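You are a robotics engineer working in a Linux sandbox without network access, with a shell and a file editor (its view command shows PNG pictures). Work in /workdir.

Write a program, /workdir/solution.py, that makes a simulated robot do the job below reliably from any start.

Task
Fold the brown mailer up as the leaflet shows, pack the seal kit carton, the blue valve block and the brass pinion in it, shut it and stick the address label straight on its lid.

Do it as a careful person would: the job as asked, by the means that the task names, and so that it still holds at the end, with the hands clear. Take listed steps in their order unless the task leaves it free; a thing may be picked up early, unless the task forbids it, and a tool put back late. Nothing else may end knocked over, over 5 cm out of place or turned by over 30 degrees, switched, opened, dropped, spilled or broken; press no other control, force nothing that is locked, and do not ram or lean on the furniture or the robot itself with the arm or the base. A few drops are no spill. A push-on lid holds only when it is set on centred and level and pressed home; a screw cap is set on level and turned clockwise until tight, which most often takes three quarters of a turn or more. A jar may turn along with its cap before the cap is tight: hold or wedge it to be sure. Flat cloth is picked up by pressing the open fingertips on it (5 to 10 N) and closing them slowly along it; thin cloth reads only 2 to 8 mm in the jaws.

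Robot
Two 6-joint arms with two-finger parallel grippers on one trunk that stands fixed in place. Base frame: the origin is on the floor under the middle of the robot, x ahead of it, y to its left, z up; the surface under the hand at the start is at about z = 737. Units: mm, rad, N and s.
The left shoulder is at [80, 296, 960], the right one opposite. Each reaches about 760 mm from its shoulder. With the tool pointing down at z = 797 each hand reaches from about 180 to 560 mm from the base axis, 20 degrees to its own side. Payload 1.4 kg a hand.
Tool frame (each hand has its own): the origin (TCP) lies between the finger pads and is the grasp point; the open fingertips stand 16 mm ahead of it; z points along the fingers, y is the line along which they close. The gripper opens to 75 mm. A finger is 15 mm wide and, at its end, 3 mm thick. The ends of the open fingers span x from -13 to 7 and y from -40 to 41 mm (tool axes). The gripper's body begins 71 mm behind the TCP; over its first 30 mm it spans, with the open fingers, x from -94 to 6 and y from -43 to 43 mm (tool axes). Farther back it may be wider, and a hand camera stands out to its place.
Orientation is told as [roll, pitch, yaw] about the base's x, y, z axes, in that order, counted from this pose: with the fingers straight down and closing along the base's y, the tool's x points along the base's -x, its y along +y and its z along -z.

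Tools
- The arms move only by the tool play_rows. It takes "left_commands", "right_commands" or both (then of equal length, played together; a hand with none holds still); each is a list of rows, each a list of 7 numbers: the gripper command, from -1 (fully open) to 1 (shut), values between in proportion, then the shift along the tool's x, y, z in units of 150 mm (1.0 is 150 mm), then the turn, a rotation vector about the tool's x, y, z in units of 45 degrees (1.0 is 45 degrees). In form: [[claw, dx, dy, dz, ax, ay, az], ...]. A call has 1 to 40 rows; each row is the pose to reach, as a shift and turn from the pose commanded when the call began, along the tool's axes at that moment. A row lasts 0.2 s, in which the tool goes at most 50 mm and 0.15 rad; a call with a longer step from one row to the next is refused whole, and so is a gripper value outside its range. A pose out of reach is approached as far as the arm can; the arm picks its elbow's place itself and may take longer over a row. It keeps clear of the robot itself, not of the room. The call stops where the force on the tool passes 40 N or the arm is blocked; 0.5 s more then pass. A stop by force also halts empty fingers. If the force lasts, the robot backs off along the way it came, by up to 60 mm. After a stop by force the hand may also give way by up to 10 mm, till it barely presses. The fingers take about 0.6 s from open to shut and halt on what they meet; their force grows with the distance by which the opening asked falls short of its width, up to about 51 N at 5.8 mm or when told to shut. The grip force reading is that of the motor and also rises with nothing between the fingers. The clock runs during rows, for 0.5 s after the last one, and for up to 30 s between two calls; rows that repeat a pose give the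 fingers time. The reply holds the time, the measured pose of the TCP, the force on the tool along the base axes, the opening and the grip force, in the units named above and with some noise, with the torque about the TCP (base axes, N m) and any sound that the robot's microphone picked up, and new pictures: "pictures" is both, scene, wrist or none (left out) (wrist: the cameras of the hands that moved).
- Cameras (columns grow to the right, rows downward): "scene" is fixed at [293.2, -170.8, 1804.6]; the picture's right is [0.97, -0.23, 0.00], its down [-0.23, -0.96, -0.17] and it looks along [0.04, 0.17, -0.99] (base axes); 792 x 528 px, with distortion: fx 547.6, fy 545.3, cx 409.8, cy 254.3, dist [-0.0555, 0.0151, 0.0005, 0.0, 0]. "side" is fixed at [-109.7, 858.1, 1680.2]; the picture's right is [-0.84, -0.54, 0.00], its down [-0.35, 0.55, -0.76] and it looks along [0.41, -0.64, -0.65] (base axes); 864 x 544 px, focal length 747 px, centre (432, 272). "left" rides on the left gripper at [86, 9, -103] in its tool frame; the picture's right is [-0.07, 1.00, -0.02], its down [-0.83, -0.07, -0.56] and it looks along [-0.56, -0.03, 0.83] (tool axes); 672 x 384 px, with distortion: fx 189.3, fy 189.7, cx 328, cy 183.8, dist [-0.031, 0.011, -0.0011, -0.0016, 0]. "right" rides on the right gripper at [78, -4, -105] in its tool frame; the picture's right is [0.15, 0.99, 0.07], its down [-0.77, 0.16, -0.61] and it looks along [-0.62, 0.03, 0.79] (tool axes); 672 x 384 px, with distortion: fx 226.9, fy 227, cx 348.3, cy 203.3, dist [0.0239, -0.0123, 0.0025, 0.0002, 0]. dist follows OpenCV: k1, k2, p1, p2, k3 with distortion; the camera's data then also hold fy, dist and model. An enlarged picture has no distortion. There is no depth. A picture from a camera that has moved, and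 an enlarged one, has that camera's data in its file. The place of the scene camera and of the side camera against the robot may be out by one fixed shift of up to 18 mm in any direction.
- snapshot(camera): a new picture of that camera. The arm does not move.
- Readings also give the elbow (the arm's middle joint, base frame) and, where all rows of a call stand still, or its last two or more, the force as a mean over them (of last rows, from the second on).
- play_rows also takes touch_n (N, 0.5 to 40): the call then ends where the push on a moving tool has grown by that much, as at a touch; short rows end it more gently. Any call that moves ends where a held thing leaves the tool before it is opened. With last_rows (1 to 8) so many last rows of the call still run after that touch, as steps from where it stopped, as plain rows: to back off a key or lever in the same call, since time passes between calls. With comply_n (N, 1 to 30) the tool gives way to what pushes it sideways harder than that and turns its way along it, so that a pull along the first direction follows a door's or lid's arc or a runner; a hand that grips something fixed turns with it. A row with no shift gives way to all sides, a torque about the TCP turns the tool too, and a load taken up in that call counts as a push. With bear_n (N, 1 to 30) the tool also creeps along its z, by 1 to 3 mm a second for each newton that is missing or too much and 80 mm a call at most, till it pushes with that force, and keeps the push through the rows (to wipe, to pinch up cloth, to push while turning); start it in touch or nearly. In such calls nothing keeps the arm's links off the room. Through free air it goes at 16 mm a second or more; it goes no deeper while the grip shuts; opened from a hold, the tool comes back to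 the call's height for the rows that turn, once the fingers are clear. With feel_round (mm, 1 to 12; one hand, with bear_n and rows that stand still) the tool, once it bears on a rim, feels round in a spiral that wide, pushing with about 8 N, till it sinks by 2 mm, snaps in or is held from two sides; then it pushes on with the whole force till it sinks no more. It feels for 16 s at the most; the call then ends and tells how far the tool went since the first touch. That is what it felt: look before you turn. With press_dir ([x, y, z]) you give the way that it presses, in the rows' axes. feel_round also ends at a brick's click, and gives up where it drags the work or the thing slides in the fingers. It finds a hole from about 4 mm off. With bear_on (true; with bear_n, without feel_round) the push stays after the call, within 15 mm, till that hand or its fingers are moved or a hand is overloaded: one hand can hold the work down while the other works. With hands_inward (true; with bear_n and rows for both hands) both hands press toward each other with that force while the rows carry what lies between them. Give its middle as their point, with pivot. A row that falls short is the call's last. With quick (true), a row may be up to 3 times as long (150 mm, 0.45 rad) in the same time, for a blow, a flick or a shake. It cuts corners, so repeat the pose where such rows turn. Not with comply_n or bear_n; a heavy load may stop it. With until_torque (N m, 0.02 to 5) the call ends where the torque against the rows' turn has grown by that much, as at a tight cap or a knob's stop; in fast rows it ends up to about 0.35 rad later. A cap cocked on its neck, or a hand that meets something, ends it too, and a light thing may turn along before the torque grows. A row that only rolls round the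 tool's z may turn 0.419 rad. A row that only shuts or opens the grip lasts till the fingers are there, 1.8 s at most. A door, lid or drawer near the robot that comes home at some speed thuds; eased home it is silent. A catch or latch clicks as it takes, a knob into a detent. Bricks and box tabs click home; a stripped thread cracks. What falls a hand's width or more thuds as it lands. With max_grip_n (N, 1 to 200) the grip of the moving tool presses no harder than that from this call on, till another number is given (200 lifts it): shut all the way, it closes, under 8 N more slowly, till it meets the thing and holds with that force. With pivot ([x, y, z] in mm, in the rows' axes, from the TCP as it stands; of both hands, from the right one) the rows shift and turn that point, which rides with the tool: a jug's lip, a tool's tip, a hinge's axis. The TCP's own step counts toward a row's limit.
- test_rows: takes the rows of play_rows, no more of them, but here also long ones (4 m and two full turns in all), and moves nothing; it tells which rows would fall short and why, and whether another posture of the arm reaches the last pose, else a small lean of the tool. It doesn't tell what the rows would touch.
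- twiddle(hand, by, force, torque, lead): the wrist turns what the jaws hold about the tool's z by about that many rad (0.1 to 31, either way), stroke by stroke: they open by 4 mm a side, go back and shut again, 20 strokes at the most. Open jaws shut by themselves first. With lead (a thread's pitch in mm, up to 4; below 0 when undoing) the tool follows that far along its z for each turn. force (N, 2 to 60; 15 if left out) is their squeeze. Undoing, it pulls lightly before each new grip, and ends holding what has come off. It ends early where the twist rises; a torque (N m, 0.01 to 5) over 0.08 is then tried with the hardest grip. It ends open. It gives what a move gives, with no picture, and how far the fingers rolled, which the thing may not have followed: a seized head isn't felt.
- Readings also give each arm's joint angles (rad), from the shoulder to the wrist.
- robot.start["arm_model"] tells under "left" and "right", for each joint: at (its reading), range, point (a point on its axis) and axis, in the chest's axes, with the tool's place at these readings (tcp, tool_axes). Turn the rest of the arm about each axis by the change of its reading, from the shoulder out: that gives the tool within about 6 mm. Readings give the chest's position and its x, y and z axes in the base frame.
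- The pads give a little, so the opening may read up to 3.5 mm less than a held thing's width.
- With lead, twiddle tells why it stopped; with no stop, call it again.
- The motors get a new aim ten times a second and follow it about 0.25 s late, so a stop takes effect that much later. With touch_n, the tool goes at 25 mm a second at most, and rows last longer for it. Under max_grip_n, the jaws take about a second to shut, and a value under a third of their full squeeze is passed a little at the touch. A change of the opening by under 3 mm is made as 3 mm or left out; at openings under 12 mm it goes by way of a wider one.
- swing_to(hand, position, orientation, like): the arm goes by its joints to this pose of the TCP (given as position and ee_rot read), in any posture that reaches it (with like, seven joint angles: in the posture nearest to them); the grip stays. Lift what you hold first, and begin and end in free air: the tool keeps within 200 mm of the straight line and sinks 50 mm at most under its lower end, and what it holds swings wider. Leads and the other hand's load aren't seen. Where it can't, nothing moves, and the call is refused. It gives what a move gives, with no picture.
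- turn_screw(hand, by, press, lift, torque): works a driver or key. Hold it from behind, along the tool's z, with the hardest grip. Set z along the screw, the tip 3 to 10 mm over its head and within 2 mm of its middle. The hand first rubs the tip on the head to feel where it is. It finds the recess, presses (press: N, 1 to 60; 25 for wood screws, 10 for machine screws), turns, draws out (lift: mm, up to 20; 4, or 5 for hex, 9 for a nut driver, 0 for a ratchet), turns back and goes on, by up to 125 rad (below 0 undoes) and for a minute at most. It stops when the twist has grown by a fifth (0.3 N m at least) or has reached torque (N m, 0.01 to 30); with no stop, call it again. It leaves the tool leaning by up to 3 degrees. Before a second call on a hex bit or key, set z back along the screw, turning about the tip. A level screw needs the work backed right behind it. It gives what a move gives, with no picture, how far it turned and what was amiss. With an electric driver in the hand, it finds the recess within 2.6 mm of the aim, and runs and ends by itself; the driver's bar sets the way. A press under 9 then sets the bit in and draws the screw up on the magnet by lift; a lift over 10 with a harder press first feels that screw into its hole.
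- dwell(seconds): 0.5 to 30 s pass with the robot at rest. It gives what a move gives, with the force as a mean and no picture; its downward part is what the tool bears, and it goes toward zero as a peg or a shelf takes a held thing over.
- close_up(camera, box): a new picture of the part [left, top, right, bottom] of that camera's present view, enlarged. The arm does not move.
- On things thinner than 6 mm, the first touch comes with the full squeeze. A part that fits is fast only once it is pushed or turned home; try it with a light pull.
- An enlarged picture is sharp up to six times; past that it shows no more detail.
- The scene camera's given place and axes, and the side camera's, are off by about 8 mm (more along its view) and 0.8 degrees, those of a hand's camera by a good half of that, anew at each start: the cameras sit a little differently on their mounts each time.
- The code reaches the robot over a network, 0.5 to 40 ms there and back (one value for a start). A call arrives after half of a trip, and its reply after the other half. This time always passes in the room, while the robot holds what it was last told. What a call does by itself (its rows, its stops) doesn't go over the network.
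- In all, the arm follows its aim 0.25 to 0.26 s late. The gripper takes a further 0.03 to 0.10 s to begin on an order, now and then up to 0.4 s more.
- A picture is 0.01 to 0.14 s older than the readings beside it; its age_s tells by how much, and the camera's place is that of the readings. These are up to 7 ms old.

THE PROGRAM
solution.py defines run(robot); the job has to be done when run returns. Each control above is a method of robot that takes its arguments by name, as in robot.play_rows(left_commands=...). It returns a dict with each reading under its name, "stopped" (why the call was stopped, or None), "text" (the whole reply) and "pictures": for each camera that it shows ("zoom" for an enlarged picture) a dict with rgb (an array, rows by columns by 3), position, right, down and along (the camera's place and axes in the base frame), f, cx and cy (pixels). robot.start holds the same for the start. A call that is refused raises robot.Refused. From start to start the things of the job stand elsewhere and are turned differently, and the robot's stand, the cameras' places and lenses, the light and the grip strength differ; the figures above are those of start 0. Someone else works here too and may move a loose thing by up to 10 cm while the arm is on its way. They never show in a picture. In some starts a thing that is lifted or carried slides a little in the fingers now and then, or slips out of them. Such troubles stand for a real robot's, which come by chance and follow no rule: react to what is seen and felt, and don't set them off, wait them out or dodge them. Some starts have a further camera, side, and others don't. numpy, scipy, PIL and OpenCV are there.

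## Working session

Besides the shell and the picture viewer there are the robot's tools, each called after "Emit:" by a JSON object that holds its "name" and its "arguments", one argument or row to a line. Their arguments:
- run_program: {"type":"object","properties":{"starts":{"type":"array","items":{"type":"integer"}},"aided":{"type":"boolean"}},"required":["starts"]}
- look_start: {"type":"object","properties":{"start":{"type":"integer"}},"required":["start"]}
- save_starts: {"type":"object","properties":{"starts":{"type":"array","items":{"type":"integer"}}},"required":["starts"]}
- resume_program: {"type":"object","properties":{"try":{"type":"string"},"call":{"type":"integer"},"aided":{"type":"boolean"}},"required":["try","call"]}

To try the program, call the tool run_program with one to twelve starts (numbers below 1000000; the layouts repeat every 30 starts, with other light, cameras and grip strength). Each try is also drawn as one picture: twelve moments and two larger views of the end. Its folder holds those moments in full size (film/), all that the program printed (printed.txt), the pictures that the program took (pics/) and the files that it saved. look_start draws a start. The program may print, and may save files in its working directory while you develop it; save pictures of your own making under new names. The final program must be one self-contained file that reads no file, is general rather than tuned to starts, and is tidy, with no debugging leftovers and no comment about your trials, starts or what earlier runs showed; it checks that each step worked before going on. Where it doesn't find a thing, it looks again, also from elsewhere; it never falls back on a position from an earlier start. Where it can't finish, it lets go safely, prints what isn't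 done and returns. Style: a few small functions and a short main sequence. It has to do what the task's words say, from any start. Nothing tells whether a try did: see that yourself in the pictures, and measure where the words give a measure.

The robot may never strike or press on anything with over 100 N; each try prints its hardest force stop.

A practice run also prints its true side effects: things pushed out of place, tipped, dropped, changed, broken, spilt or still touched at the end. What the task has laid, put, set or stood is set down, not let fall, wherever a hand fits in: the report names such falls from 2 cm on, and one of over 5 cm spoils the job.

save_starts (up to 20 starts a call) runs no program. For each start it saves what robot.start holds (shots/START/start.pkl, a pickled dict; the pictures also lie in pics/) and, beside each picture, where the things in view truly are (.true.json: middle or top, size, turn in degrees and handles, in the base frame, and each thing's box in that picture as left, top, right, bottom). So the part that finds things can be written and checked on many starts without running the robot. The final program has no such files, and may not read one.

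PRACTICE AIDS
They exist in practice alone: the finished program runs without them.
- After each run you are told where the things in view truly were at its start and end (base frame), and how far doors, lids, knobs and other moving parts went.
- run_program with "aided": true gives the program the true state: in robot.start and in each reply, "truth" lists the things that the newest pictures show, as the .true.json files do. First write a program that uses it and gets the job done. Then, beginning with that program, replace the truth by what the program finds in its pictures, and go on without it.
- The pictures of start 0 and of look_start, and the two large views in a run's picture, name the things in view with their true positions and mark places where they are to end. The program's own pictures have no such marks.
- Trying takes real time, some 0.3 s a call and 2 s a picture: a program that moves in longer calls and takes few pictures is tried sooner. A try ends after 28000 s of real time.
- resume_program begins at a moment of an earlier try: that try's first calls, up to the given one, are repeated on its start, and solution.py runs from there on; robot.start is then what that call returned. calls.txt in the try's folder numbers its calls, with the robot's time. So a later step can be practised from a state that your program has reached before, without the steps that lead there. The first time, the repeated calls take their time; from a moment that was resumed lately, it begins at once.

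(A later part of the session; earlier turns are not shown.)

```bash
cd /workdir && cmp solution.py old/solution_115_final.py && echo same && wc -l src/*.py solution.py && cat src/pack.py
```

```text
same
   192 src/bench.py
   134 src/dev.py
   214 src/find.py
   267 src/fold.py
   124 src/kin.py
   106 src/label.py
    69 src/main.py
   143 src/model.py
   162 src/motion.py
   170 src/pack.py
   111 src/shut.py
   170 src/vision.py
  1654 solution.py
  3516 total


# ---------------------------------------------------------------- the parts

# Width between the jaws, grip force, and the y and heading of the part's place in the box.
PARTS = {"carton": (46, 8, -44, 0), "block": (32, 25, 49, 0), "pinion": (35, 25, 6, -80)}
LEAN = 30


def best_grip(bench, name, leans, blocks, onward=()):
    """The hand's axes for taking a part and going on along some waypoints, and the room that they leave it."""
    place, heading = bench.parts[name]
    turns = range(0, 360, 30 if name == "pinion" else 180)
    grips = [spin((heading + turn) * Z) @ leaning(lean, 0) for lean in leans for turn in turns]
    return bench.easiest(bench.left, grips, lambda R: [to(bench.above(bench.left, place + 70 * Z), R, 75), to(place + 70 * Z), to(place), *onward], 25, bench.blocks + blocks)


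def way_in(box, name):
    """Low waypoints from a part's place to the box's left side."""
    return [to(box(30, 330, 30)), to(box(0, 250, 30), box.R @ spin(PARTS[name][3] * Z) @ leaning(LEAN, 0))]


def packing_grip(bench, name, box):
    return best_grip(bench, name, [LEAN], upright(box), way_in(box, name))


def upright(box):
    """The blocks that the tray and its raised lid take."""
    return [(box(0, 0, 0), box.pose[3], (70, 110, 76)), (box(106, 0, 0), box.pose[3], (40, 160, 275))]


def holds(bench, name):
    return bench.holds(bench.left, PARTS[name][0] - 9, PARTS[name][0] + 9)


def pick(bench, name, R):
    """Looks at a part from close by and, if it still lies as it did, takes it. Tells whether the hand has it.
    Where the close look leaves a doubt, it is taken only once it has been sought anew and found in the same place."""
    hand, (place, heading), (width, force, *_) = bench.left, bench.parts[name], PARTS[name]
    bench.travel(hand, place + 70 * Z, R)
    bench.go(hand, to(place + 42 * Z, gap=75))
    view = bench.view(hand)
    score, now, turn = spot(view, PATTERNS[name], place, 40, 40)
    spotted(bench, name, score, now, turn, -1); keep(bench, view)  #DEV
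    turn = 0 if name == "pinion" else (turn - heading + 90) % 180 - 90
    if score < 0.05 + (np.linalg.norm(now - place) + abs(turn)) / 100:
        last, bench.doubted, now, turn = bench.doubted, place, place, 0
        if np.linalg.norm(place - last) > 6:
            return False
    place = (place + now) / 2
    bench.go(hand, to(place + 30 * Z, spin(turn * Z) @ R, width + 28), to(place + Z, speed=60))
    bench.go(hand, to(gap=0, wait=1), max_grip_n=force)
    state(bench, 'grip')  #DEV
    if holds(bench, name):
        bench.go(hand, to(place + 30 * Z, speed=80))
    if not holds(bench, name):
        release(bench)
    return hand.gap == 0


def release(bench):
    hand = bench.left
    state(bench, 'down')  #DEV
    bench.go(hand, to(gap=min(hand.width + 9, 75), wait=1), to(hand.p + 25 * Z, speed=60))
    bench.go(hand, to(hand.p + 85 * Z), max_grip_n=200)


def distance_to(points, places):
    return cKDTree(np.vstack(points)[:, :2]).query(places[..., :2])[0]


def clearance(bench, places):
    """How far places are from wherever the mailer will come; it may pass more closely than it may lie."""
    lying, passing, pose = [], [], bench.box.pose
    for need in bench.plan.values():
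        *between, last = (Mailer(*p)(need.outline) for p in need.route(bench, pose))
        lying, passing, pose = lying + [last], passing + between, need.place
    return np.minimum(distance_to(lying, places), distance_to(passing, places) + 30)


def draw_in(bench, name, blocks):
    """Presses a fingertip on a part that is too far off to be grasped, or too near the robot's chest, and draws it into reach."""
    hand, top = bench.left, bench.parts[name][0] + 16 * Z
    out = unit((top - shoulder(1)) * LEVEL) if outside([top], *CHEST) > 110 else -X
    mailer = bench.box(next(iter(bench.plan.values())).outline)
    others = [mailer] + [place for other, (place, _) in bench.parts.items() if other != name]
    ways = [(top - np.linspace(40, far, 4)[:, None] * (spin(a * Z) @ out), abs(a) / 8 - far / 10)
            for a in range(-70, 71, 10) for far in (80, 110, 140)]
    end = max(ways, key=lambda way: distance_to(others, way[0]).clip(0, 75) @ (1, 1, 1, 3) / 6 - way[1])[0][-1]
    top += 8 * unit(top - end)
    choices = [attitude(toward(-Z, out, lean), np.cross(Z, out)) for lean in range(20, 66, 5)]
    R = bench.easiest(hand, choices, lambda R: [to(top + 30 * Z, R, 0), to(top), to(end)], 22, bench.blocks + blocks)[0]
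    bench.travel(hand, top + 70 * Z - 60 * out, R)
    bench.go(hand, to(top + 25 * Z, gap=0), *landing(top, 5))
    state(bench, 'press'); shot(bench, 'far', bench.box.local(top), 150)  #DEV
    bench.go(hand, to(end - 2 * Z, force=-5 * Z, speed=60))
    state(bench, 'drawn')  #DEV
    bench.withdraw(hand)


def free_place(bench, name, blocks):
    """Where the part in the hand can be put out of the way and within easy reach, and the hand's axes there."""
    hand, places = bench.left, ground(vec(380, 420, bench.box.pose[2]), 440, 640, 10).reshape(-1, 3)
    others = [place for other, (place, _) in bench.parts.items() if other != name] + [shoulder(1)]
    turns = np.array([spin(turn * Z) for turn in np.degrees(np.arctan2(*(places - shoulder(1)).T[1::-1]))])
    R, packing = turns @ spin(np.degrees(np.arctan2(*hand.R[:2, 1])) * Z) @ hand.R, turns @ leaning(LEAN, 0)
    free = np.min([clearance(bench, places), bench.inland(places) + 15, distance_to(others, places) - 5,
                   *(8 * room(bench.blocks + blocks, 1, places + up * Z, axes, 75) for up in (0, 110) for axes in (R, packing))], axis=0)
    best = (free.clip(None, 85) - np.linalg.norm((places - (420, 400, 0)) * LEVEL, axis=1) / 8).argmax()
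    log('aside', name, places[best], free[best].round())  #DEV
    return places[best], R[best]


def set_aside(bench, name, blocks):
    """Moves a part to a free place within easy reach."""
    R, spare = best_grip(bench, name, (LEAN, 15, 0, 40, -12), blocks)
    if spare < 4:
        draw_in(bench, name, blocks)
    elif pick(bench, name, R):
        place, R = free_place(bench, name, blocks)
        bench.go(bench.left, to(place + 30 * Z, R), to(place, speed=60))
        release(bench)


def clear_parts(bench):
    """Sees to it that the parts lie out of the mailer's way, and can be picked up once it stands."""
    tries = 5 * list(PARTS)
    while True:
        free = clearance(bench, np.array([place for place, _ in bench.parts.values()]))
        amiss = [name for name, spare in zip(bench.parts, free) if name in tries
                 and (spare < 68 or packing_grip(bench, name, Mailer(*bench.plan["pack the " + name].place))[1] < 6)]
        if not amiss:
            break
        name = min(amiss, key=lambda name: np.linalg.norm(bench.parts[name][0] - shoulder(1)))
        tries.remove(name)
        set_aside(bench, name, [])
        bench.parts[name] = seek(bench, name)


def fetch(bench, name):
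    """Picks a part up and brings it beside the box."""
    bench.park(bench.right)
    for _ in range(8):
        R, spare = packing_grip(bench, name, bench.box)
        if spare < 1:
            set_aside(bench, name, upright(bench.box))
        elif pick(bench, name, R):
            bench.go(bench.left, *way_in(bench.box, name))
            if holds(bench, name):
                return
            release(bench)
        bench.parts[name] = seek(bench, name)
    raise Failed(f"the {name} could not be picked up")


def lies_outside(bench, name):
    with suppress(Failed):
        return outside(seek(bench, name)[:1], *upright(bench.box)[0]) > 0


def stow(bench, name):
    hand, (_, _, y, heading) = bench.left, PARTS[name]
    bench.work(hand, to((0, 180, 100), spin(heading * Z) @ leaning(LEAN, 0)), to((0, y, 100)), to((0, y, 35), speed=100))
    short = bench.settle(hand) @ bench.box.R * LEVEL
    bench.work(hand, to(short + (0, y, 2), speed=50))
    arrived = holds(bench, name)
    release(bench)
    leave(bench, hand, to((0, 170, 125)))
    bench.expect(arrived or not lies_outside(bench, name), f"the {name} slipped out of the fingers")
    bench.parts.pop(name, None)
```

```bash
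cd /workdir && cat src/main.py && cat src/dev.py | head -120
```

```text
# ---------------------------------------------------------------- the job

SIDES = "right", "left"

# For each step: how the mailer is slid to its place, what is fetched for it, and the ways of doing it.
STEPS = {
    "raise the front wall": (drag, None, [partial(raise_front, side=side) for side in SIDES]),
    "bend the front wall": (drag, None, [partial(bend_front, side=side, y=y) for y in (42, 80) for side in SIDES]),
    **{f"fold the {side} front ear": (shift, None, [partial(fold_front_ear, side=side)]) for side in SIDES[::-1]},
    **{f"fold the {side} back ear": (shift, None, [partial(fold_back_ear, side=side)]) for side in SIDES},
    "roll the left wall": (shift, None, [partial(first_side, ahead=ahead) for ahead in (0, 30, 60)]),
    "roll the right wall": (shift, None, [second_side]),
    **{"pack the " + name: (shift, partial(fetch, name=name), [partial(stow, name=name)]) for name in PARTS},
    "shut the lid": (shift, None, [shut_lid]),
    "stick the label on": (partial(drag, grip=vec(0, 85, 75)), peel_label, [stick_label]),
    "rub the label down": (partial(drag, grip=vec(0, 85, 75)), None, [rub_label])}


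def lay_out(bench):
    """Brings the flat blank to its first place, and has a closer look at it there."""
    clear_parts(bench)
    bench.park()
    bench.locate()
    make_room(bench, next(iter(STEPS)))
    calibrate(bench, bench.box)


def carry_out(bench, name):
    get = STEPS[name][1]
    bench.locate()
    make_room(bench, name)
    if get:
        get(bench)
        with suppress(Failed):  # the loaded arm may hide the mailer
            bench.locate(hands_free=False)
    bench.plan[name].action(bench)
    bench.check_folds()
    del bench.plan[name]


def persist(bench, step):
    """Does a step. If it fails, the hands back off and it is begun anew from how the mailer lies then."""
    before = deepcopy(bench.box.fold)
    for _ in range(2):
        try:  #DEV
            return step(bench)  #DEV
        except Failed as e:  #DEV
            failure(bench, 'RETRY', e)  #DEV
        #FINAL with suppress(Failed):
        #FINAL     return step(bench)
        bench.retreat()
        bench.box.fold = deepcopy(before)
    step(bench)


def run(robot):
    bench = Bench(robot)
    job = {"find the things": survey, "plan the work": make_plan, "lay the blank out": lay_out,
           **{name: partial(carry_out, name=name) for name in STEPS}, "check the label": check_label}
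    try:
        for name in list(job):
            persist(bench, job[name])
            del job[name]
    except Exception as trouble:
        print(f"Stopped: {trouble}. Not done: {', '.join(job)}.")
        with suppress(Failed):
            bench.retreat()


import time, json, pickle, base64, zlib
np.set_printoptions(precision=1, suppress=True, linewidth=200)
RETRUE = True; TRUTH = {}; LAST = {}; CAMS = {}; NPIC = [0]; CALLS = [0]; REPLY = [None]; SOUNDS = []
def log(*a):
    with open('log.txt', 'a') as f: print(*a, file=f)
def short(n): return ''.join(w[0] for w in n.replace('brown mailer ', '').split()).upper()
class Spy:
    def __init__(s, robot):
        s.robot, s.start, s.Refused = robot, robot.start, robot.Refused; s.see(robot.start)
    def see(s, r):
        TRUTH.update({t['name']: t for t in r.get('truth', [])})
        if 't' in r: REPLY[0] = r
        SOUNDS.extend(l for l in r.get('text', '').split('\n') if 'sound' in l.lower() or 'click' in l or 'thud' in l)
        return r
    def __getattr__(s, n):
        def call(**k):
            r = getattr(s.robot, n)(**k); CALLS[0] += 1
            return s.see(r)
        return call
def true_box():
    m = TRUTH['brown mailer']
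    return Mailer(m['centre'][0], m['centre'][1], m['centre'][2] - 1.5, m['yaw'] + 90)
def state(A, tag=''):
    if isinstance(A, Rehearsal): return
    m = TRUTH.get('brown mailer', {})
    loc = A.box.local if A.box else (lambda p: p)
    f = lambda v: ','.join(f'{x:.0f}' for x in v)
    items = {h.side[0]: f"({f(loc(h.at))} e {f(loc(h.p)-loc(h.at))} w{h.width:.0f} F{','.join(f'{x:.1f}' for x in (h.force@A.box.R if A.box else h.force))} N{np.linalg.norm(REPLY[0][h.side+'_ft_force']):.0f})" for h in A.hands}
    for h in A.hands:
        if np.abs(h.at - LAST.get(h.side, 0)).max() < 1.5 and np.abs(h.p - LAST.get(h.side + 'p', 0)).max() < .1: del items[h.side[0]]
        else: LAST[h.side] = h.at; LAST[h.side + 'p'] = h.p
    if m:
        now = np.r_[m['centre'], m['yaw'] + 90, m['tilt']]
        if np.abs(now - LAST.get('m', 0)).max() > 1.5: items['box'] = f(now); LAST['m'] = now
    for k in 'carton', 'block', 'pinion', 'label':
        if NAMES[k] in TRUTH:
            t = TRUTH[NAMES[k]]; now = np.r_[t['centre'], t['yaw'], t['tilt']]
            if np.abs(now - LAST.setdefault('@' + k, now)).max() > 1.5: p, h = gauge(now[:3], now[3]); items[k] = f(np.r_[loc(p), h - A.box.pose[3], now[4]]); LAST['@' + k] = now
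    items.update({short(n): round(t['now']) for n, t in sorted(TRUTH.items()) if 'now' in t and abs(t['now'] - LAST.get(short(n), 0)) > 1.5})
    log(f"[{tag}] {REPLY[0].get('t'):.0f}", ' '.join(f'{k}={v}' for k, v in items.items()), *SOUNDS); SOUNDS.clear()
    LAST.update(items)
def proj(c, P):
    d = np.atleast_2d(P) - c['position']; z = d @ c['along']
    return np.c_[c['cx'] + c['f'] * (d @ c['right']) / z, c['cy'] + c['f'] * (d @ c['down']) / z]
def shot(A, tag='', p=(0, 0, 60), size=260, cam='side'):
    if isinstance(A, Rehearsal): return
    p = A.box(p)
    if cam not in A.robot.start['pictures']: cam = 'scene'
    c = A.robot.start['pictures'][cam]; u = proj(c, p)[0]; r = size * c['f'] / ((p - c['position']) @ c['along']); H, W = c['rgb'].shape[:2]
    box = [int(max(0, u[0] - r)), int(max(0, u[1] - r * .63)), int(min(W, u[0] + r)), int(min(H, u[1] + r * .63))]
    rgb = A.robot.snapshot(camera=cam)['pictures'][cam]['rgb'] if cam in ('left', 'right') else A.robot.close_up(camera=cam, box=box)['pictures']['zoom']['rgb']
    save(rgb, tag)
def save(rgb, tag=''):
    im = np.ascontiguousarray(rgb[:, :, ::-1]); NPIC[0] += 1
    cv2.putText(im, tag, (5, 50), 0, 0.9, (0, 0, 255), 2)
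    cv2.imwrite(f's{NPIC[0]:02d}.jpg', im)
def overlay(view, thing, tag=''):
    im = view.data['rgb'].copy()
    for c, _ in thing.faces():
        P = np.vstack([np.linspace(a, b, 12) for a, b in zip(c, np.roll(c, -1, 0))])
        cv2.polylines(im, [(view.pixels(P) * 16).astype(np.int32)], True, (255, 0, 0), 1, cv2.LINE_AA, 4)
    save(im, tag)
def freeze(o):
    if isinstance(o, (Mailer, Label, Need)): return ('@' + type(o).__name__, freeze(o.__dict__))
    if callable(o): return ('#', o.func.__name__, o.keywords) if isinstance(o, partial) else ('#', o.__name__, {})
    return {k: freeze(v) for k, v in o.items()} if isinstance(o, dict) else o
def thaw(o):
    if isinstance(o, tuple) and isinstance(o[0], str) and o[0][0] == '@':
        n = object.__new__(globals()[o[0][1:]]); n.__dict__.update(thaw(o[1])); return n
    if isinstance(o, tuple) and isinstance(o[0], str) and o[0] == '#': return partial(globals()[o[1]], **o[2])
    return {k: thaw(v) for k, v in o.items()} if isinstance(o, dict) else o
NAMES = dict(mailer='brown mailer', label='address label', carton='seal kit carton', block='blue valve block', pinion='brass pinion')
GAUGE = []; NK = [0]
def gauge(p, h=0):
    if not GAUGE: return np.array(p, float), h
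    T, E = Mailer(*GAUGE[0]), Mailer(*GAUGE[1]); return E(T.local(np.array(p))), h + E.pose[3] - T.pose[3]
def keep(A, *views):
    NK[0] += 1
    if 'DRY' not in globals(): pickle.dump(dict(views=[(v.data, v.hand and v.hand.side, v.reading) for v in views], err={h.side: h.error for h in A.hands}, se=A.scene_error, box=freeze(A.box), truth=TRUTH, gauge=GAUGE, parts=A.parts), open(f'k{NK[0]:02d}.pkl', 'wb'))
def spotted(A, name, score, place, heading, n):
    t = TRUTH.get(NAMES[name]); e = ''
    if t: p, h = gauge(t['centre'], t['yaw']); e = f"err {(place - p)[:2]} {(heading - h + 90) % 360 - 180 if name in ('label', 'mailer') else (heading - h + 90) % 180 - 90:.0f}"
    log(f'  {name} {score:.2f} n{n} {place[:2].round()} {heading:.0f} {e}')
def located(A, view, count, box):
    e = ''
    if TRUTH: T = true_box(); e = f"err {(box.pose - np.append(*gauge(T.pose[:3], T.pose[3])))[[0, 1, 3]]}"
    log(f'  loc k{NK[0]} {count:.2f} {box.pose[[0, 1, 3]].round()} {e}', *(f'{short(k)}={v[0]:.0f}' for k, v in box.fold.items() if v % 90))
    if count < .7: overlay(view, box, f'k{NK[0]}')
def calibrated(A, count, n):
    if TRUTH: GAUGE[:] = true_box().pose, A.box.pose.copy()
    log('  cal', count, n, A.box.pose, TRUTH and GAUGE[1] - GAUGE[0], A.scene_error, *(h.error[:6] for h in A.hands))
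def planned(A):
    out, last = [], None
    for n in A.plan.values():
        at = '(%.0f,%.0f,%.0f)' % tuple(n.place[[0, 1, 3]]); out += [at] * (at != last) + [n.note]; last = at
    log('plan', *out)
def verdict(A):
    if not TRUTH: return
    T = true_box(); L = TRUTH['address label']
    log('VERDICT label', T.local(np.array(L['centre'])), (L['yaw'] + 90 - T.pose[3] + 90) % 180 - 90, L['tilt'], 'lid', T.local(np.array(TRUTH.get('brown mailer lid', L)['centre'])), *(f"{short(n)}={t['now']:.0f}" for n, t in sorted(TRUTH.items()) if 'now' in t and abs(t['now'] - 90) > 3))
def checkpoint(A, name):
    cams = {k: dict(c, rgb=c['rgb'].shape) for k, c in A.robot.start['pictures'].items()}
    rest = freeze({k: v for k, v in A.__dict__.items() if k not in ('robot', 'hands', 'left', 'right', 'heard')})
    open(f'ck_{name}.pkl', 'wb').write(zlib.compress(pickle.dumps(dict(call=CALLS[0], hands=[h.__dict__ for h in A.hands], rest=rest, cams=cams, truth=TRUTH, gauge=GAUGE))))
    log(f'== {name} call {CALLS[0]}')
def run(robot):
    import traceback
    robot = Spy(robot); A = Bench(robot); names = [n for n, _ in STAGES]; first = 0
    if RESUME:
        d = pickle.loads(zlib.decompress(base64.b64decode(RESUME[1]))); first = names.index(RESUME[0]); CALLS[0] = d['call']
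        for h, s in zip(A.hands, d['hands']): h.__dict__.update(s)
        A.__dict__.update(thaw(d['rest'])); TRUTH.update(d['truth']); GAUGE[:] = d['gauge']
        robot.start = dict(robot.start, pictures={k: dict(c, rgb=np.zeros(c['rgb'], np.uint8)) for k, c in d['cams'].items()})
    try:
        for name, step in STAGES[first:]:
            checkpoint(A, name)
            if name == STOP: break
            step(A); state(A, name + ' done')
```

```bash
cd /workdir && cat src/kin.py src/motion.py src/bench.py
```

```text
import re
from contextlib import suppress
from copy import deepcopy
from functools import partial

import cv2
import numpy as np
from scipy import ndimage
from scipy.spatial import cKDTree
from scipy.spatial.transform import Rotation

X, Y, Z = np.eye(3)
LEVEL = X + Y


class Failed(Exception):
    """A step could not be done."""


# ---------------------------------------------------------------- geometry

def vec(*a):
    return np.array(a, float)


def unit(v):
    return np.asarray(v) / np.linalg.norm(v, axis=-1, keepdims=True)


def dot(a, b):
    return (a * b).sum(-1)


def spin(degrees):
    """The matrix of a rotation vector given in degrees."""
    return cv2.Rodrigues(np.radians(degrees))[0]


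def toward(a, b, degrees):
    """The direction that lies so many degrees from a toward b."""
    return a * np.cos(np.radians(degrees)) + b * np.sin(np.radians(degrees))


def attitude(pointing, camera_side):
    """Tool axes with the fingers along `pointing` and the hand camera toward `camera_side`."""
    z = unit(pointing)
    y = unit(np.cross(z, camera_side))
    return np.column_stack([np.cross(y, z), y, z])


# ---------------------------------------------------------------- arms

DOWN = attitude(-Z, -X)
TIP, WRIST = vec(-2, 0, 16), vec(-42, 0, -182.3)  # the fingertips from the TCP, and the wrist from them
STIFFNESS = vec(1400, 1400, 1400, 175, 175, 175)  # N mm for each degree
CHEST = vec(0, 0, 800), 0, (153, 425, 61)  # a block: its middle, heading and half sizes
BODY = [CHEST] + [(vec(60, y, 900), 0, (45, 45, 100)) for y in (300, -300)]
JOINT_RANGE = np.array([[-148, 173], [-88, 118], [24, 175], [-88, 88], [-88, 88], [-118, 118]])


def leaning(ahead, inward):
    """Tool axes with the camera toward the robot and the fingers pointing down, ahead and inward by these degrees."""
    return spin(-inward * X) @ spin(-ahead * Y) @ DOWN


def shoulder(sign):
    return vec(60, 300 * sign, 960)


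def joints(sign, p, R):
    """Joint angles in degrees that put the fingertips at these poses; sign is 1 for the left arm, -1 for the right."""
    wrist, (x, y, z) = p + R @ WRIST - shoulder(sign), np.moveaxis(R, -1, 0)
    out = unit(wrist * LEVEL)
    across, pitch = out @ spin(-90 * Z), np.arctan2(-z @ Z, dot(z, out))
    r, h = dot(wrist, out) - 20 - 74 * np.cos(pitch), wrist @ Z + 74 * np.sin(pitch)
    upper, fore, d = 264, np.hypot(245, 60), np.clip(np.hypot(r, h), 20, 516.2)
    lift = np.arctan2(r, h) - np.arccos((upper ** 2 + d ** 2 - fore ** 2) / (2 * upper * d))
    elbow = np.pi - np.arccos((upper ** 2 + fore ** 2 - d ** 2) / (2 * upper * fore)) + np.arctan2(60, 245)
    return np.degrees([np.arctan2(out @ Y, out @ X), lift, elbow, pitch - lift - elbow + np.pi / 2,
                       np.arcsin(dot(z, across)), np.arctan2(dot(x, across), dot(y, across))]).T


def chain(sign, q):
    """A point on each joint's axis, and the axes."""
    pan = spin(q[0] * Z)
    upper, fore, wrist = (pan @ spin(a * Y) for a in np.cumsum(q[1:4]) - (0, 90, 90))
    links = [shoulder(sign), pan @ (20, 0, 0), upper @ (0, 0, 264), fore @ (245, 0, 60), wrist @ (74, 0, 0), 0 * X]
    return np.cumsum(links, axis=0), np.array([Z, pan @ Y, pan @ Y, pan @ Y, wrist @ Z, wrist @ spin(q[4] * Z) @ X])


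def bent(sign, p, R, bends):
    """Where a pose of the fingertips gets to when the joints turn on by `bends`."""
    points, axes = chain(sign, joints(sign, p, R))
    for point, axis, bend in zip(points[::-1], axes[::-1], bends[::-1]):
        turn = spin(axis * bend)
        p, R = point + turn @ (p - point), turn @ R
    return p, R


def leeway(sign, p, R):
    """Degrees that the joints have left at these poses; below zero a pose is out of reach."""
    q = joints(sign, p, R)
    stretch = 257 - 258 * np.cos(np.radians(q[..., 2] / 2 - 7))
    return np.minimum(np.minimum(q - JOINT_RANGE[:, 0], JOINT_RANGE[:, 1] - q).min(-1), stretch)


def skin(gap):
    """Points on a hand and its camera, from the fingertips and in the hand's axes."""
    half = [(x, gap / 2 + y, -d) for d, y, xs in ((0, 2, (-6, 6)), (36, 10, (-38, 8)), (72, 26, (-92, -43, 8))) for x in xs]
    half += [(8, 44, -105), (-94, 44, -105), (108, 12, -138), (96, 12, -122), (94, 12, -153), (-12, 30, -200), (-72, 30, -200)]
    return np.vstack([half, np.multiply(half, (1, -1, 1))])


def outside(points, middle, heading, half):
    """How far the nearest of the points is from an upright block."""
    return (abs((points - middle) @ spin(heading * Z)) - half).max(-1).min(-1)


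def room(blocks, sign, p, R, gap):
    """The leeway of the joints or, where that is less, half of the mm that hand and wrist motor have to spare beside the blocks."""
    points, wrist = p[..., None, :] + skin(gap) @ np.swapaxes(R, -1, -2), p + R @ WRIST
    motor = wrist + 77 * unit(np.cross(R[..., 2], np.cross(Z, wrist - shoulder(sign))))
    spare = [np.minimum(outside(points, *block), outside(motor[..., None, :], *block) - 36) for block in blocks]
    return np.minimum(leeway(sign, p, R), np.min(spare, axis=0) / 2 - 5)


def to(p=None, R=None, gap=None, force=0 * X, speed=150, wait=0):
    """A waypoint of the fingertips and the force they press with there; a pose or gap left out stays."""
    return p, R, gap, force, speed, wait


def landing(p, force):
    """Waypoints that set the fingertips down softly and then press."""
    return to(p + 12 * Z, speed=90), to(p - 8 * Z, speed=34), to(p, force=-force * Z)


class Hand:
    """One arm. `at` and `axes` tell where its fingertips are; `p`, `R`, `gap` and `push` what they were told."""

    def __init__(self, side, reading):
        self.side, self.sign = side, 1 if side == "left" else -1
        self.error = np.zeros(17)  # joint zeros, shift and tilt of the shoulder, shift and turn of the camera
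        self.rest = vec(0, 540 * self.sign, 960), attitude(-Z, -Y * self.sign)
        self.read(reading)
        self.gap, self.pinching = self.width, False
        self.relax()

    def read(self, reading):
        R = Rotation.from_euler("xyz", reading[self.side + "_ee_rot"]).as_matrix() @ DOWN
        self.reading = reading[self.side + "_position"] + R @ TIP, R
        self.width = reading[self.side + "_grip_width"]

    def relax(self):
        self.aim, self.push = self.reading, 0 * X
        self.contact = 0 * X  # from the fingertips to where the hand presses, in its own axes
        self.p, self.R = self.true(*self.aim)

    @property
    def at(self):
        return self.true(*self.reading)[0]

    @property
    def axes(self):
        return self.true(*self.reading)[1]

    @property
    def parked(self):
        return np.linalg.norm(self.p - self.rest[0]) < 20

    @property
    def force(self):
        """What the fingertips press with, reckoned from how far the joints are bent."""
        q = joints(self.sign, *self.reading)
        points, axes = chain(self.sign, q)
        return np.linalg.pinv(np.cross(axes, self.reading[0] - points) / STIFFNESS[:, None]) @ (joints(self.sign, *self.aim) - q)

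    def true(self, p, R):
        """The true pose that goes with one read from the motors."""
        p, R = bent(self.sign, p, R, self.error[:6])
        root, tilt = shoulder(self.sign), spin([*self.error[9:11], 0])
        return root + self.error[6:9] + tilt @ (p - root), tilt @ R

    def aim_for(self, p, R, force):
        """The pose to tell the motors, so that the soft joints press with `force` at the true pose (p, R)."""
        root, tilt = shoulder(self.sign), spin([*self.error[9:11], 0])
        p, R = root + (p - root - self.error[6:9]) @ tilt, tilt.T @ R
        points, axes = chain(self.sign, joints(self.sign, p, R))
        return bent(self.sign, p, R, np.cross(axes, p + R @ self.contact - points) @ force / STIFFNESS - self.error[:6])

    def order(self, p, R, gap, force):
        """The same, but kept off the robot's chest."""
        p, R = self.aim_for(p, R, force)
        return p + max(0, 11 - outside(p + skin(gap) @ R.T, *CHEST)) * X, R

    def steps(self, waypoints, start=None):
        """One (place, axes, gap, force) for each row along the waypoints."""
        steps = [start or (self.p, self.R, self.gap, self.push)]
        for *goal, speed, wait in waypoints:
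            p, R, gap, force = steps[-1]
            p1, R1, gap1, force1 = (old if new is None else new for old, new in zip(steps[-1], goal))
            turn = Rotation.from_matrix(R.T @ R1).as_rotvec(degrees=True)
            (a, A), (b, B) = self.aim_for(p, R, force), self.aim_for(p1, R1, force1)
            count = max(np.linalg.norm(p1 - p) / (0.2 * speed), np.linalg.norm(b - a) / 35,
                        Rotation.from_matrix(A.T @ B).magnitude() / 0.12, abs(gap1 - gap) / 25, 1)
            for k in np.linspace(0, 1, int(np.ceil(count)) + 1)[1:]:
                steps.append((p + (p1 - p) * k, R @ spin(turn * k), gap + (gap1 - gap) * k, force + (force1 - force) * k))
            steps += steps[-1:] * round(wait / 0.2)
        return steps[1:]

    def room_along(self, waypoints, blocks):
        return min(room(blocks, self.sign, *pose, gap)
                   for p, R, gap, force in self.steps(waypoints, waypoints[0][:4]) for pose in ((p, R), self.aim_for(p, R, force)))

    def row(self, *step):
        (p0, R0), (p, R), gap = self.aim, self.order(*step), step[2]
        shift = (p - R @ TIP - p0 + R0 @ TIP) @ R0 / 150
        turn = Rotation.from_matrix(R0.T @ R).as_rotvec(degrees=True) / 45
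        return [float(v) for v in (np.clip(1 - gap / 37.5, -1, 1), *shift, *turn)]


class Arms:
    def __init__(self, robot):
        self.robot, self.heard = robot, ""
        self.left, self.right = self.hands = [Hand(side, robot.start) for side in ("left", "right")]

    def note(self, reply):
        """Takes the readings from a reply. Whether a thing has left the fingers is judged by their width."""
        self.heard += reply["text"]
        for hand in self.hands:
            hand.read(reply)
            if reply["stopped"]:
                hand.relax()
        if reply["stopped"] and "left the tool" not in reply["stopped"]:
            raise Failed(reply["stopped"])
        if any(float(mm) > 18 for mm in re.findall(r"short by ([\d.]+) mm", reply["text"])):
            raise Failed("a pose was out of reach")
        for hand in self.hands:
            if hand.pinching and (hand.gap or hand.width < 0.8):
                hand.pinching = False
                if not hand.gap:
                    raise Failed("the card has slipped out of the fingers")

    def swing(self, hand, p, R, detour=True):
        """Goes through free air by the joints."""
        place, axes = aim = hand.order(p, R, hand.gap, 0 * X)
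        angles = Rotation.from_matrix(axes @ DOWN).as_euler("xyz")
        try:
            self.note(self.robot.swing_to(hand=hand.side, position=(place - axes @ TIP).tolist(), orientation=angles.tolist()))
        except self.robot.Refused as refusal:
            if not detour:
                raise Failed(refusal) from None
            for pose in (vec(300, 380 * hand.sign, 940), DOWN), (p, R):
                self.swing(hand, *pose, detour=False)
        hand.p, hand.R, hand.push, hand.aim = p, R, 0 * X, aim

    def move(self, paths, **options):
        """Plays {hand: waypoints} together."""
        self.play({hand: hand.steps(path) for hand, path in paths.items()}, **options)

    def play(self, steps, **options):
        """Plays {hand: steps}, in as many calls as it takes."""
        count = min(max(map(len, steps.values())), 40)
        part = {hand: steps.get(hand) or hand.steps([to(force=None)]) for hand in self.hands}
        part = {hand: (s + s[-1:] * count)[:count] for hand, s in part.items()}
        try:
            reply = self.robot.play_rows(**{h.side + "_commands": [h.row(*step) for step in s] for h, s in part.items()}, **options)
        except self.robot.Refused as refusal:
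            raise Failed(refusal) from None
        done = max(map(int, re.findall(r"row (\d+)", reply["stopped"] or reply["text"])), default=count)
        if reply["stopped"] or 'short by' in reply["text"]: log('NOTE', done, count, (reply["stopped"] or re.search('(left|right) hand out.*', reply["text"])[0].replace('out of reach, approached as far as the arm can', ''))[:150])  #DEV
        for hand, s in part.items():
            hand.p, hand.R, hand.gap, hand.push = s[done - 1]
            hand.aim = hand.order(*s[done - 1])
        self.note(reply)
        rest = {hand: hand.steps([to(*s[done - 1])] if reply["stopped"] else []) + steps.get(hand, [])[done:] for hand, s in part.items()}
        if any(rest.values()):
            self.play(rest, **options)

    def go(self, hand, *waypoints, **options):
        self.move({hand: waypoints}, **options)

    def settle(self, hand):
        """Makes up for what friction keeps a free hand short of its goal, and returns that much."""
        short = hand.p - hand.at
        self.go(hand, to(hand.p + short))
        return short


# ---------------------------------------------------------------- the work bench

TABLE = ground(vec(500, 50, 0), 900, 1500, 5)
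BESIDE = vec(-40, 230, 160), leaning(30, 12)  # a pose beside the mailer, out of the scene camera's way


class Bench(Arms):
    """The arms together with the cameras and with what is known of the things."""

    def __init__(self, robot):
        super().__init__(robot)
        self.box, self.label, self.parts, self.plan = Mailer(380, 0, 740, 0), Label(0, 0, 0, 0), {}, {}
        self.scene_error, self.blocks, self.free_top, self.busy, self.doubted = np.zeros(6), BODY, None, "left", 0 * X

    def view(self, hand):
        reply = self.robot.snapshot(camera=hand.side)
        return View(reply["pictures"][hand.side], hand.error, hand)

    def overview(self, middle=None, radius=None):
        """The scene camera's picture: all of it, or enlarged around a place."""
        if middle is None:
            return View(self.robot.snapshot(camera="scene")["pictures"]["scene"], self.scene_error)
        whole = View(self.robot.start["pictures"]["scene"], self.scene_error)
        ring = whole.pixels(middle + radius * CIRCLE)
        part = np.clip([ring.min(0), ring.max(0)], 0, whole.light.shape[::-1]).astype(int)
        return View(self.robot.close_up(camera="scene", box=part.ravel().tolist())["pictures"]["zoom"], self.scene_error)

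    def locate(self, hands_free=True):
        """Sees where the mailer has got to and how its creases stand; free hands get out of the view. Returns the picture."""
        for span, share in (0, 0.55), (300, 0.55), (600, 0.42):
            box = deepcopy(self.box)
            if span and hands_free:
                self.park()
            if span:
                turns = box.pose[3] + np.arange(-60, 61, 12)
                box.pose[:] = np.append(*spot(self.overview(), box.pattern(), box.pose[:3], span, span, turns)[1:])
            view = self.overview(box(60, 0, 0), 340)
            keep(self, view)  #DEV
            count = align([view], box, [(box.pose, (20, 20, 0, 6))] + [(angle, 8) for angle in box.fold.values() if angle % 90])
            located(self, view, count / len(silhouette(box.faces(), view.camera()[0], 0)[0]), box)  #DEV
            if count > share * len(silhouette(box.faces(), view.camera()[0], 0)[0]):
                self.box = box
                return view
        raise Failed("the mailer is not to be seen as it should be")

    def check_folds(self):
        """Sees to it that no card shows any more where the folded panels lay."""
        view, points = self.locate(), self.box(ground(100 * X, 480, 520, 5).reshape(-1, 3))
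        brown = sample(view.brown, view.pixels(points)[None])[0]
        card = [covered(self.box.faces(), view.camera()[0], points + 8 * way) for way in CIRCLE[::3]]
        bare = covered(Mailer(*self.box.pose).faces(), self.box(1e4 * Z), points) & ~np.any(card, 0) & (self.inland(points) > 10)
        limit = (np.nanpercentile(brown[np.all(card, 0)], 75) + np.nanmedian(brown[~np.any(card, 0)])) / 2
        log('  stray', 25 * (brown[bare] > limit).sum())  #DEV
        self.expect(25 * (brown[bare] > limit).sum() < 1500, "a flap has not stayed folded")

    def pale(self, field):
        """The points of a field over the shut lid where no brown card shows."""
        view = self.overview(self.box(0, 0, 75), 200)
        brown = sample(view.brown, view.pixels(self.box(field)))
        return field[ndimage.binary_opening(brown < np.percentile(brown, 85) - 0.25, iterations=3)]

    def free_end(self, hand):
        """How far the label, which slopes down over the lid, stands out of the fingers, and how far to their left.
        Where it does not show against the lid, it is taken to sit as it was gripped."""
        tips, slope = self.box.local(hand.at), spin(39 * Y)
        patch = (self.pale(tips + ground(59 * X, 68, 150, 1) @ slope.T) - tips) @ slope
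        log('  free end', len(patch), len(patch) and (patch[:, 0].max().round(), patch[:, 1].mean().round(1)))  #DEV
        shows = 1800 < len(patch) < 4100 and patch[:, 0].max() < 90 and abs(patch[:, 1].mean()) < 9
        return (patch[:, 0].max(), patch[:, 1].mean()) if shows else Label.free_end

    def inland(self, points):
        """How far points are from the table's edge and from whatever stands on it for good."""
        return ndimage.map_coordinates(self.free_top, np.moveaxis(points - TABLE[0, 0], -1, 0)[:2] / 5, order=1, cval=-99)

    def easiest(self, hand, choices, path, enough=12, blocks=None):
        """Returns the first choice whose path(choice) leaves the hand enough room, or else the best one; and that room."""
        rooms = []
        for choice in choices:
            rooms.append(hand.room_along(path(choice), blocks or self.blocks))
            if rooms[-1] > enough:
                break
        return choices[np.argmax(rooms)], max(rooms)

    def work(self, hand, *waypoints, **options):
        """Plays waypoints given in the mailer's axes. If the other hand holds it down, that one braces against the push."""
        steps, other = {hand: hand.steps(self.box.placed(hand.sign, *w) for w in waypoints)}, self.other(hand)
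        self.busy = hand.side
        if other.push[2] < -5:
            steps[other] = [(other.p, other.R, other.gap, other.push * Z - 0.65 * force * LEVEL) for *_, force in steps[hand]]
        self.play(steps, **options)

    def other(self, hand):
        return self.right if hand is self.left else self.left

    def above(self, hand, p):
        """A place over p that is higher than the things on the table, and easier to reach."""
        return p + max(0, self.box.pose[2] + 130 - p[2]) * (Z + (vec(330, 300 * hand.sign, 0) - p) * LEVEL / 700)

    def travel(self, hand, p, R):
        start, end = self.above(hand, hand.p), self.above(hand, p)
        if start[2] > hand.p[2] + 5:
            self.go(hand, to(start))
        self.swing(hand, end, R)
        if end[2] > p[2] + 5:
            self.go(hand, to(p))

    def reach(self, hand, p, R):
        self.travel(hand, *self.box.placed(hand.sign, p, R)[:2])

    def where(self, hand):
        return self.box.local(hand.at) * (1, hand.sign, 1)

    def meets(self, hand):
        """Whether something stands against the hand's push."""
        return hand.force @ unit(hand.push) > 1.6

    def clicks(self):
        return self.heard.count("click")

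    def holds(self, hand, least, most):
        return least < hand.width < most

    def pinches(self, hand, least, most, what):
        self.expect(self.holds(hand, least, most), f"the fingers are {hand.width:.0f} mm apart on {what}")
        hand.pinching = True

    def park(self, *hands):
        for hand in hands or self.hands:
            if not hand.parked:
                self.travel(hand, *hand.rest)

    def withdraw(self, hand):
        """Lets go of whatever the hand has, a part only after setting it down, and backs out."""
        if hand.gap == 0 and hand.width > 20:
            with suppress(Failed):
                self.go(hand, to(hand.at * LEVEL + (self.box.pose[2] + 3) * Z), touch_n=10)
        with suppress(Failed):
            self.go(hand, to(hand.at, hand.axes), to(gap=min(hand.width + 14, 75), wait=0.6), to(hand.at - 45 * hand.axes[:, 2], speed=60))
        with suppress(Failed):
            self.go(hand, to(self.above(hand, hand.p) + 10 * hand.sign * Y), max_grip_n=200)

    def retreat(self):
        """Takes both hands away, the one that holds the work last."""
        for hand in sorted(self.hands, key=lambda hand: hand.side != self.busy):
            if not hand.parked:
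                self.withdraw(hand)
        self.park()

    def expect(self, condition, complaint):
        if not condition:
            raise Failed(complaint)


class Rehearsal(Bench):
    """Goes through a step in thought only, and notes the hands' poses from where the mailer lies at first."""

    def __init__(self, bench, box):
        super().__init__(bench.robot)
        self.box, self.origin, self.label, self.blocks, self.poses = deepcopy(box), box(0, 0, 0), bench.label, bench.blocks, {}
        for hand, real in zip(self.hands, bench.hands):
            hand.error, hand.p, hand.R = real.error, *box.placed(hand.sign, *BESIDE)[:2]

    def play(self, steps, **options):
        for hand in steps:
            for hand.p, hand.R, hand.gap, hand.push in steps[hand]:
                hand.reading = hand.aim_for(hand.p, hand.R, 0 * X)
                for p, R in (hand.p, hand.R), hand.aim_for(hand.p, hand.R, hand.push):
                    roughly = hand.sign, *p // 12, *R.ravel() // 0.15, hand.gap // 15
                    self.poses[roughly] = hand.sign, p - self.origin, R, hand.gap

    def swing(self, hand, p, R):
        self.play({hand: [(p, R, hand.gap, 0 * X)]})

    def locate(self):
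        pass

    def meets(self, hand):
        return True

    def clicks(self):
        return 2

    def free_end(self, hand):
        return Label.free_end

    def holds(self, hand, least, most):
        return True

    def expect(self, condition, complaint):
        pass
```

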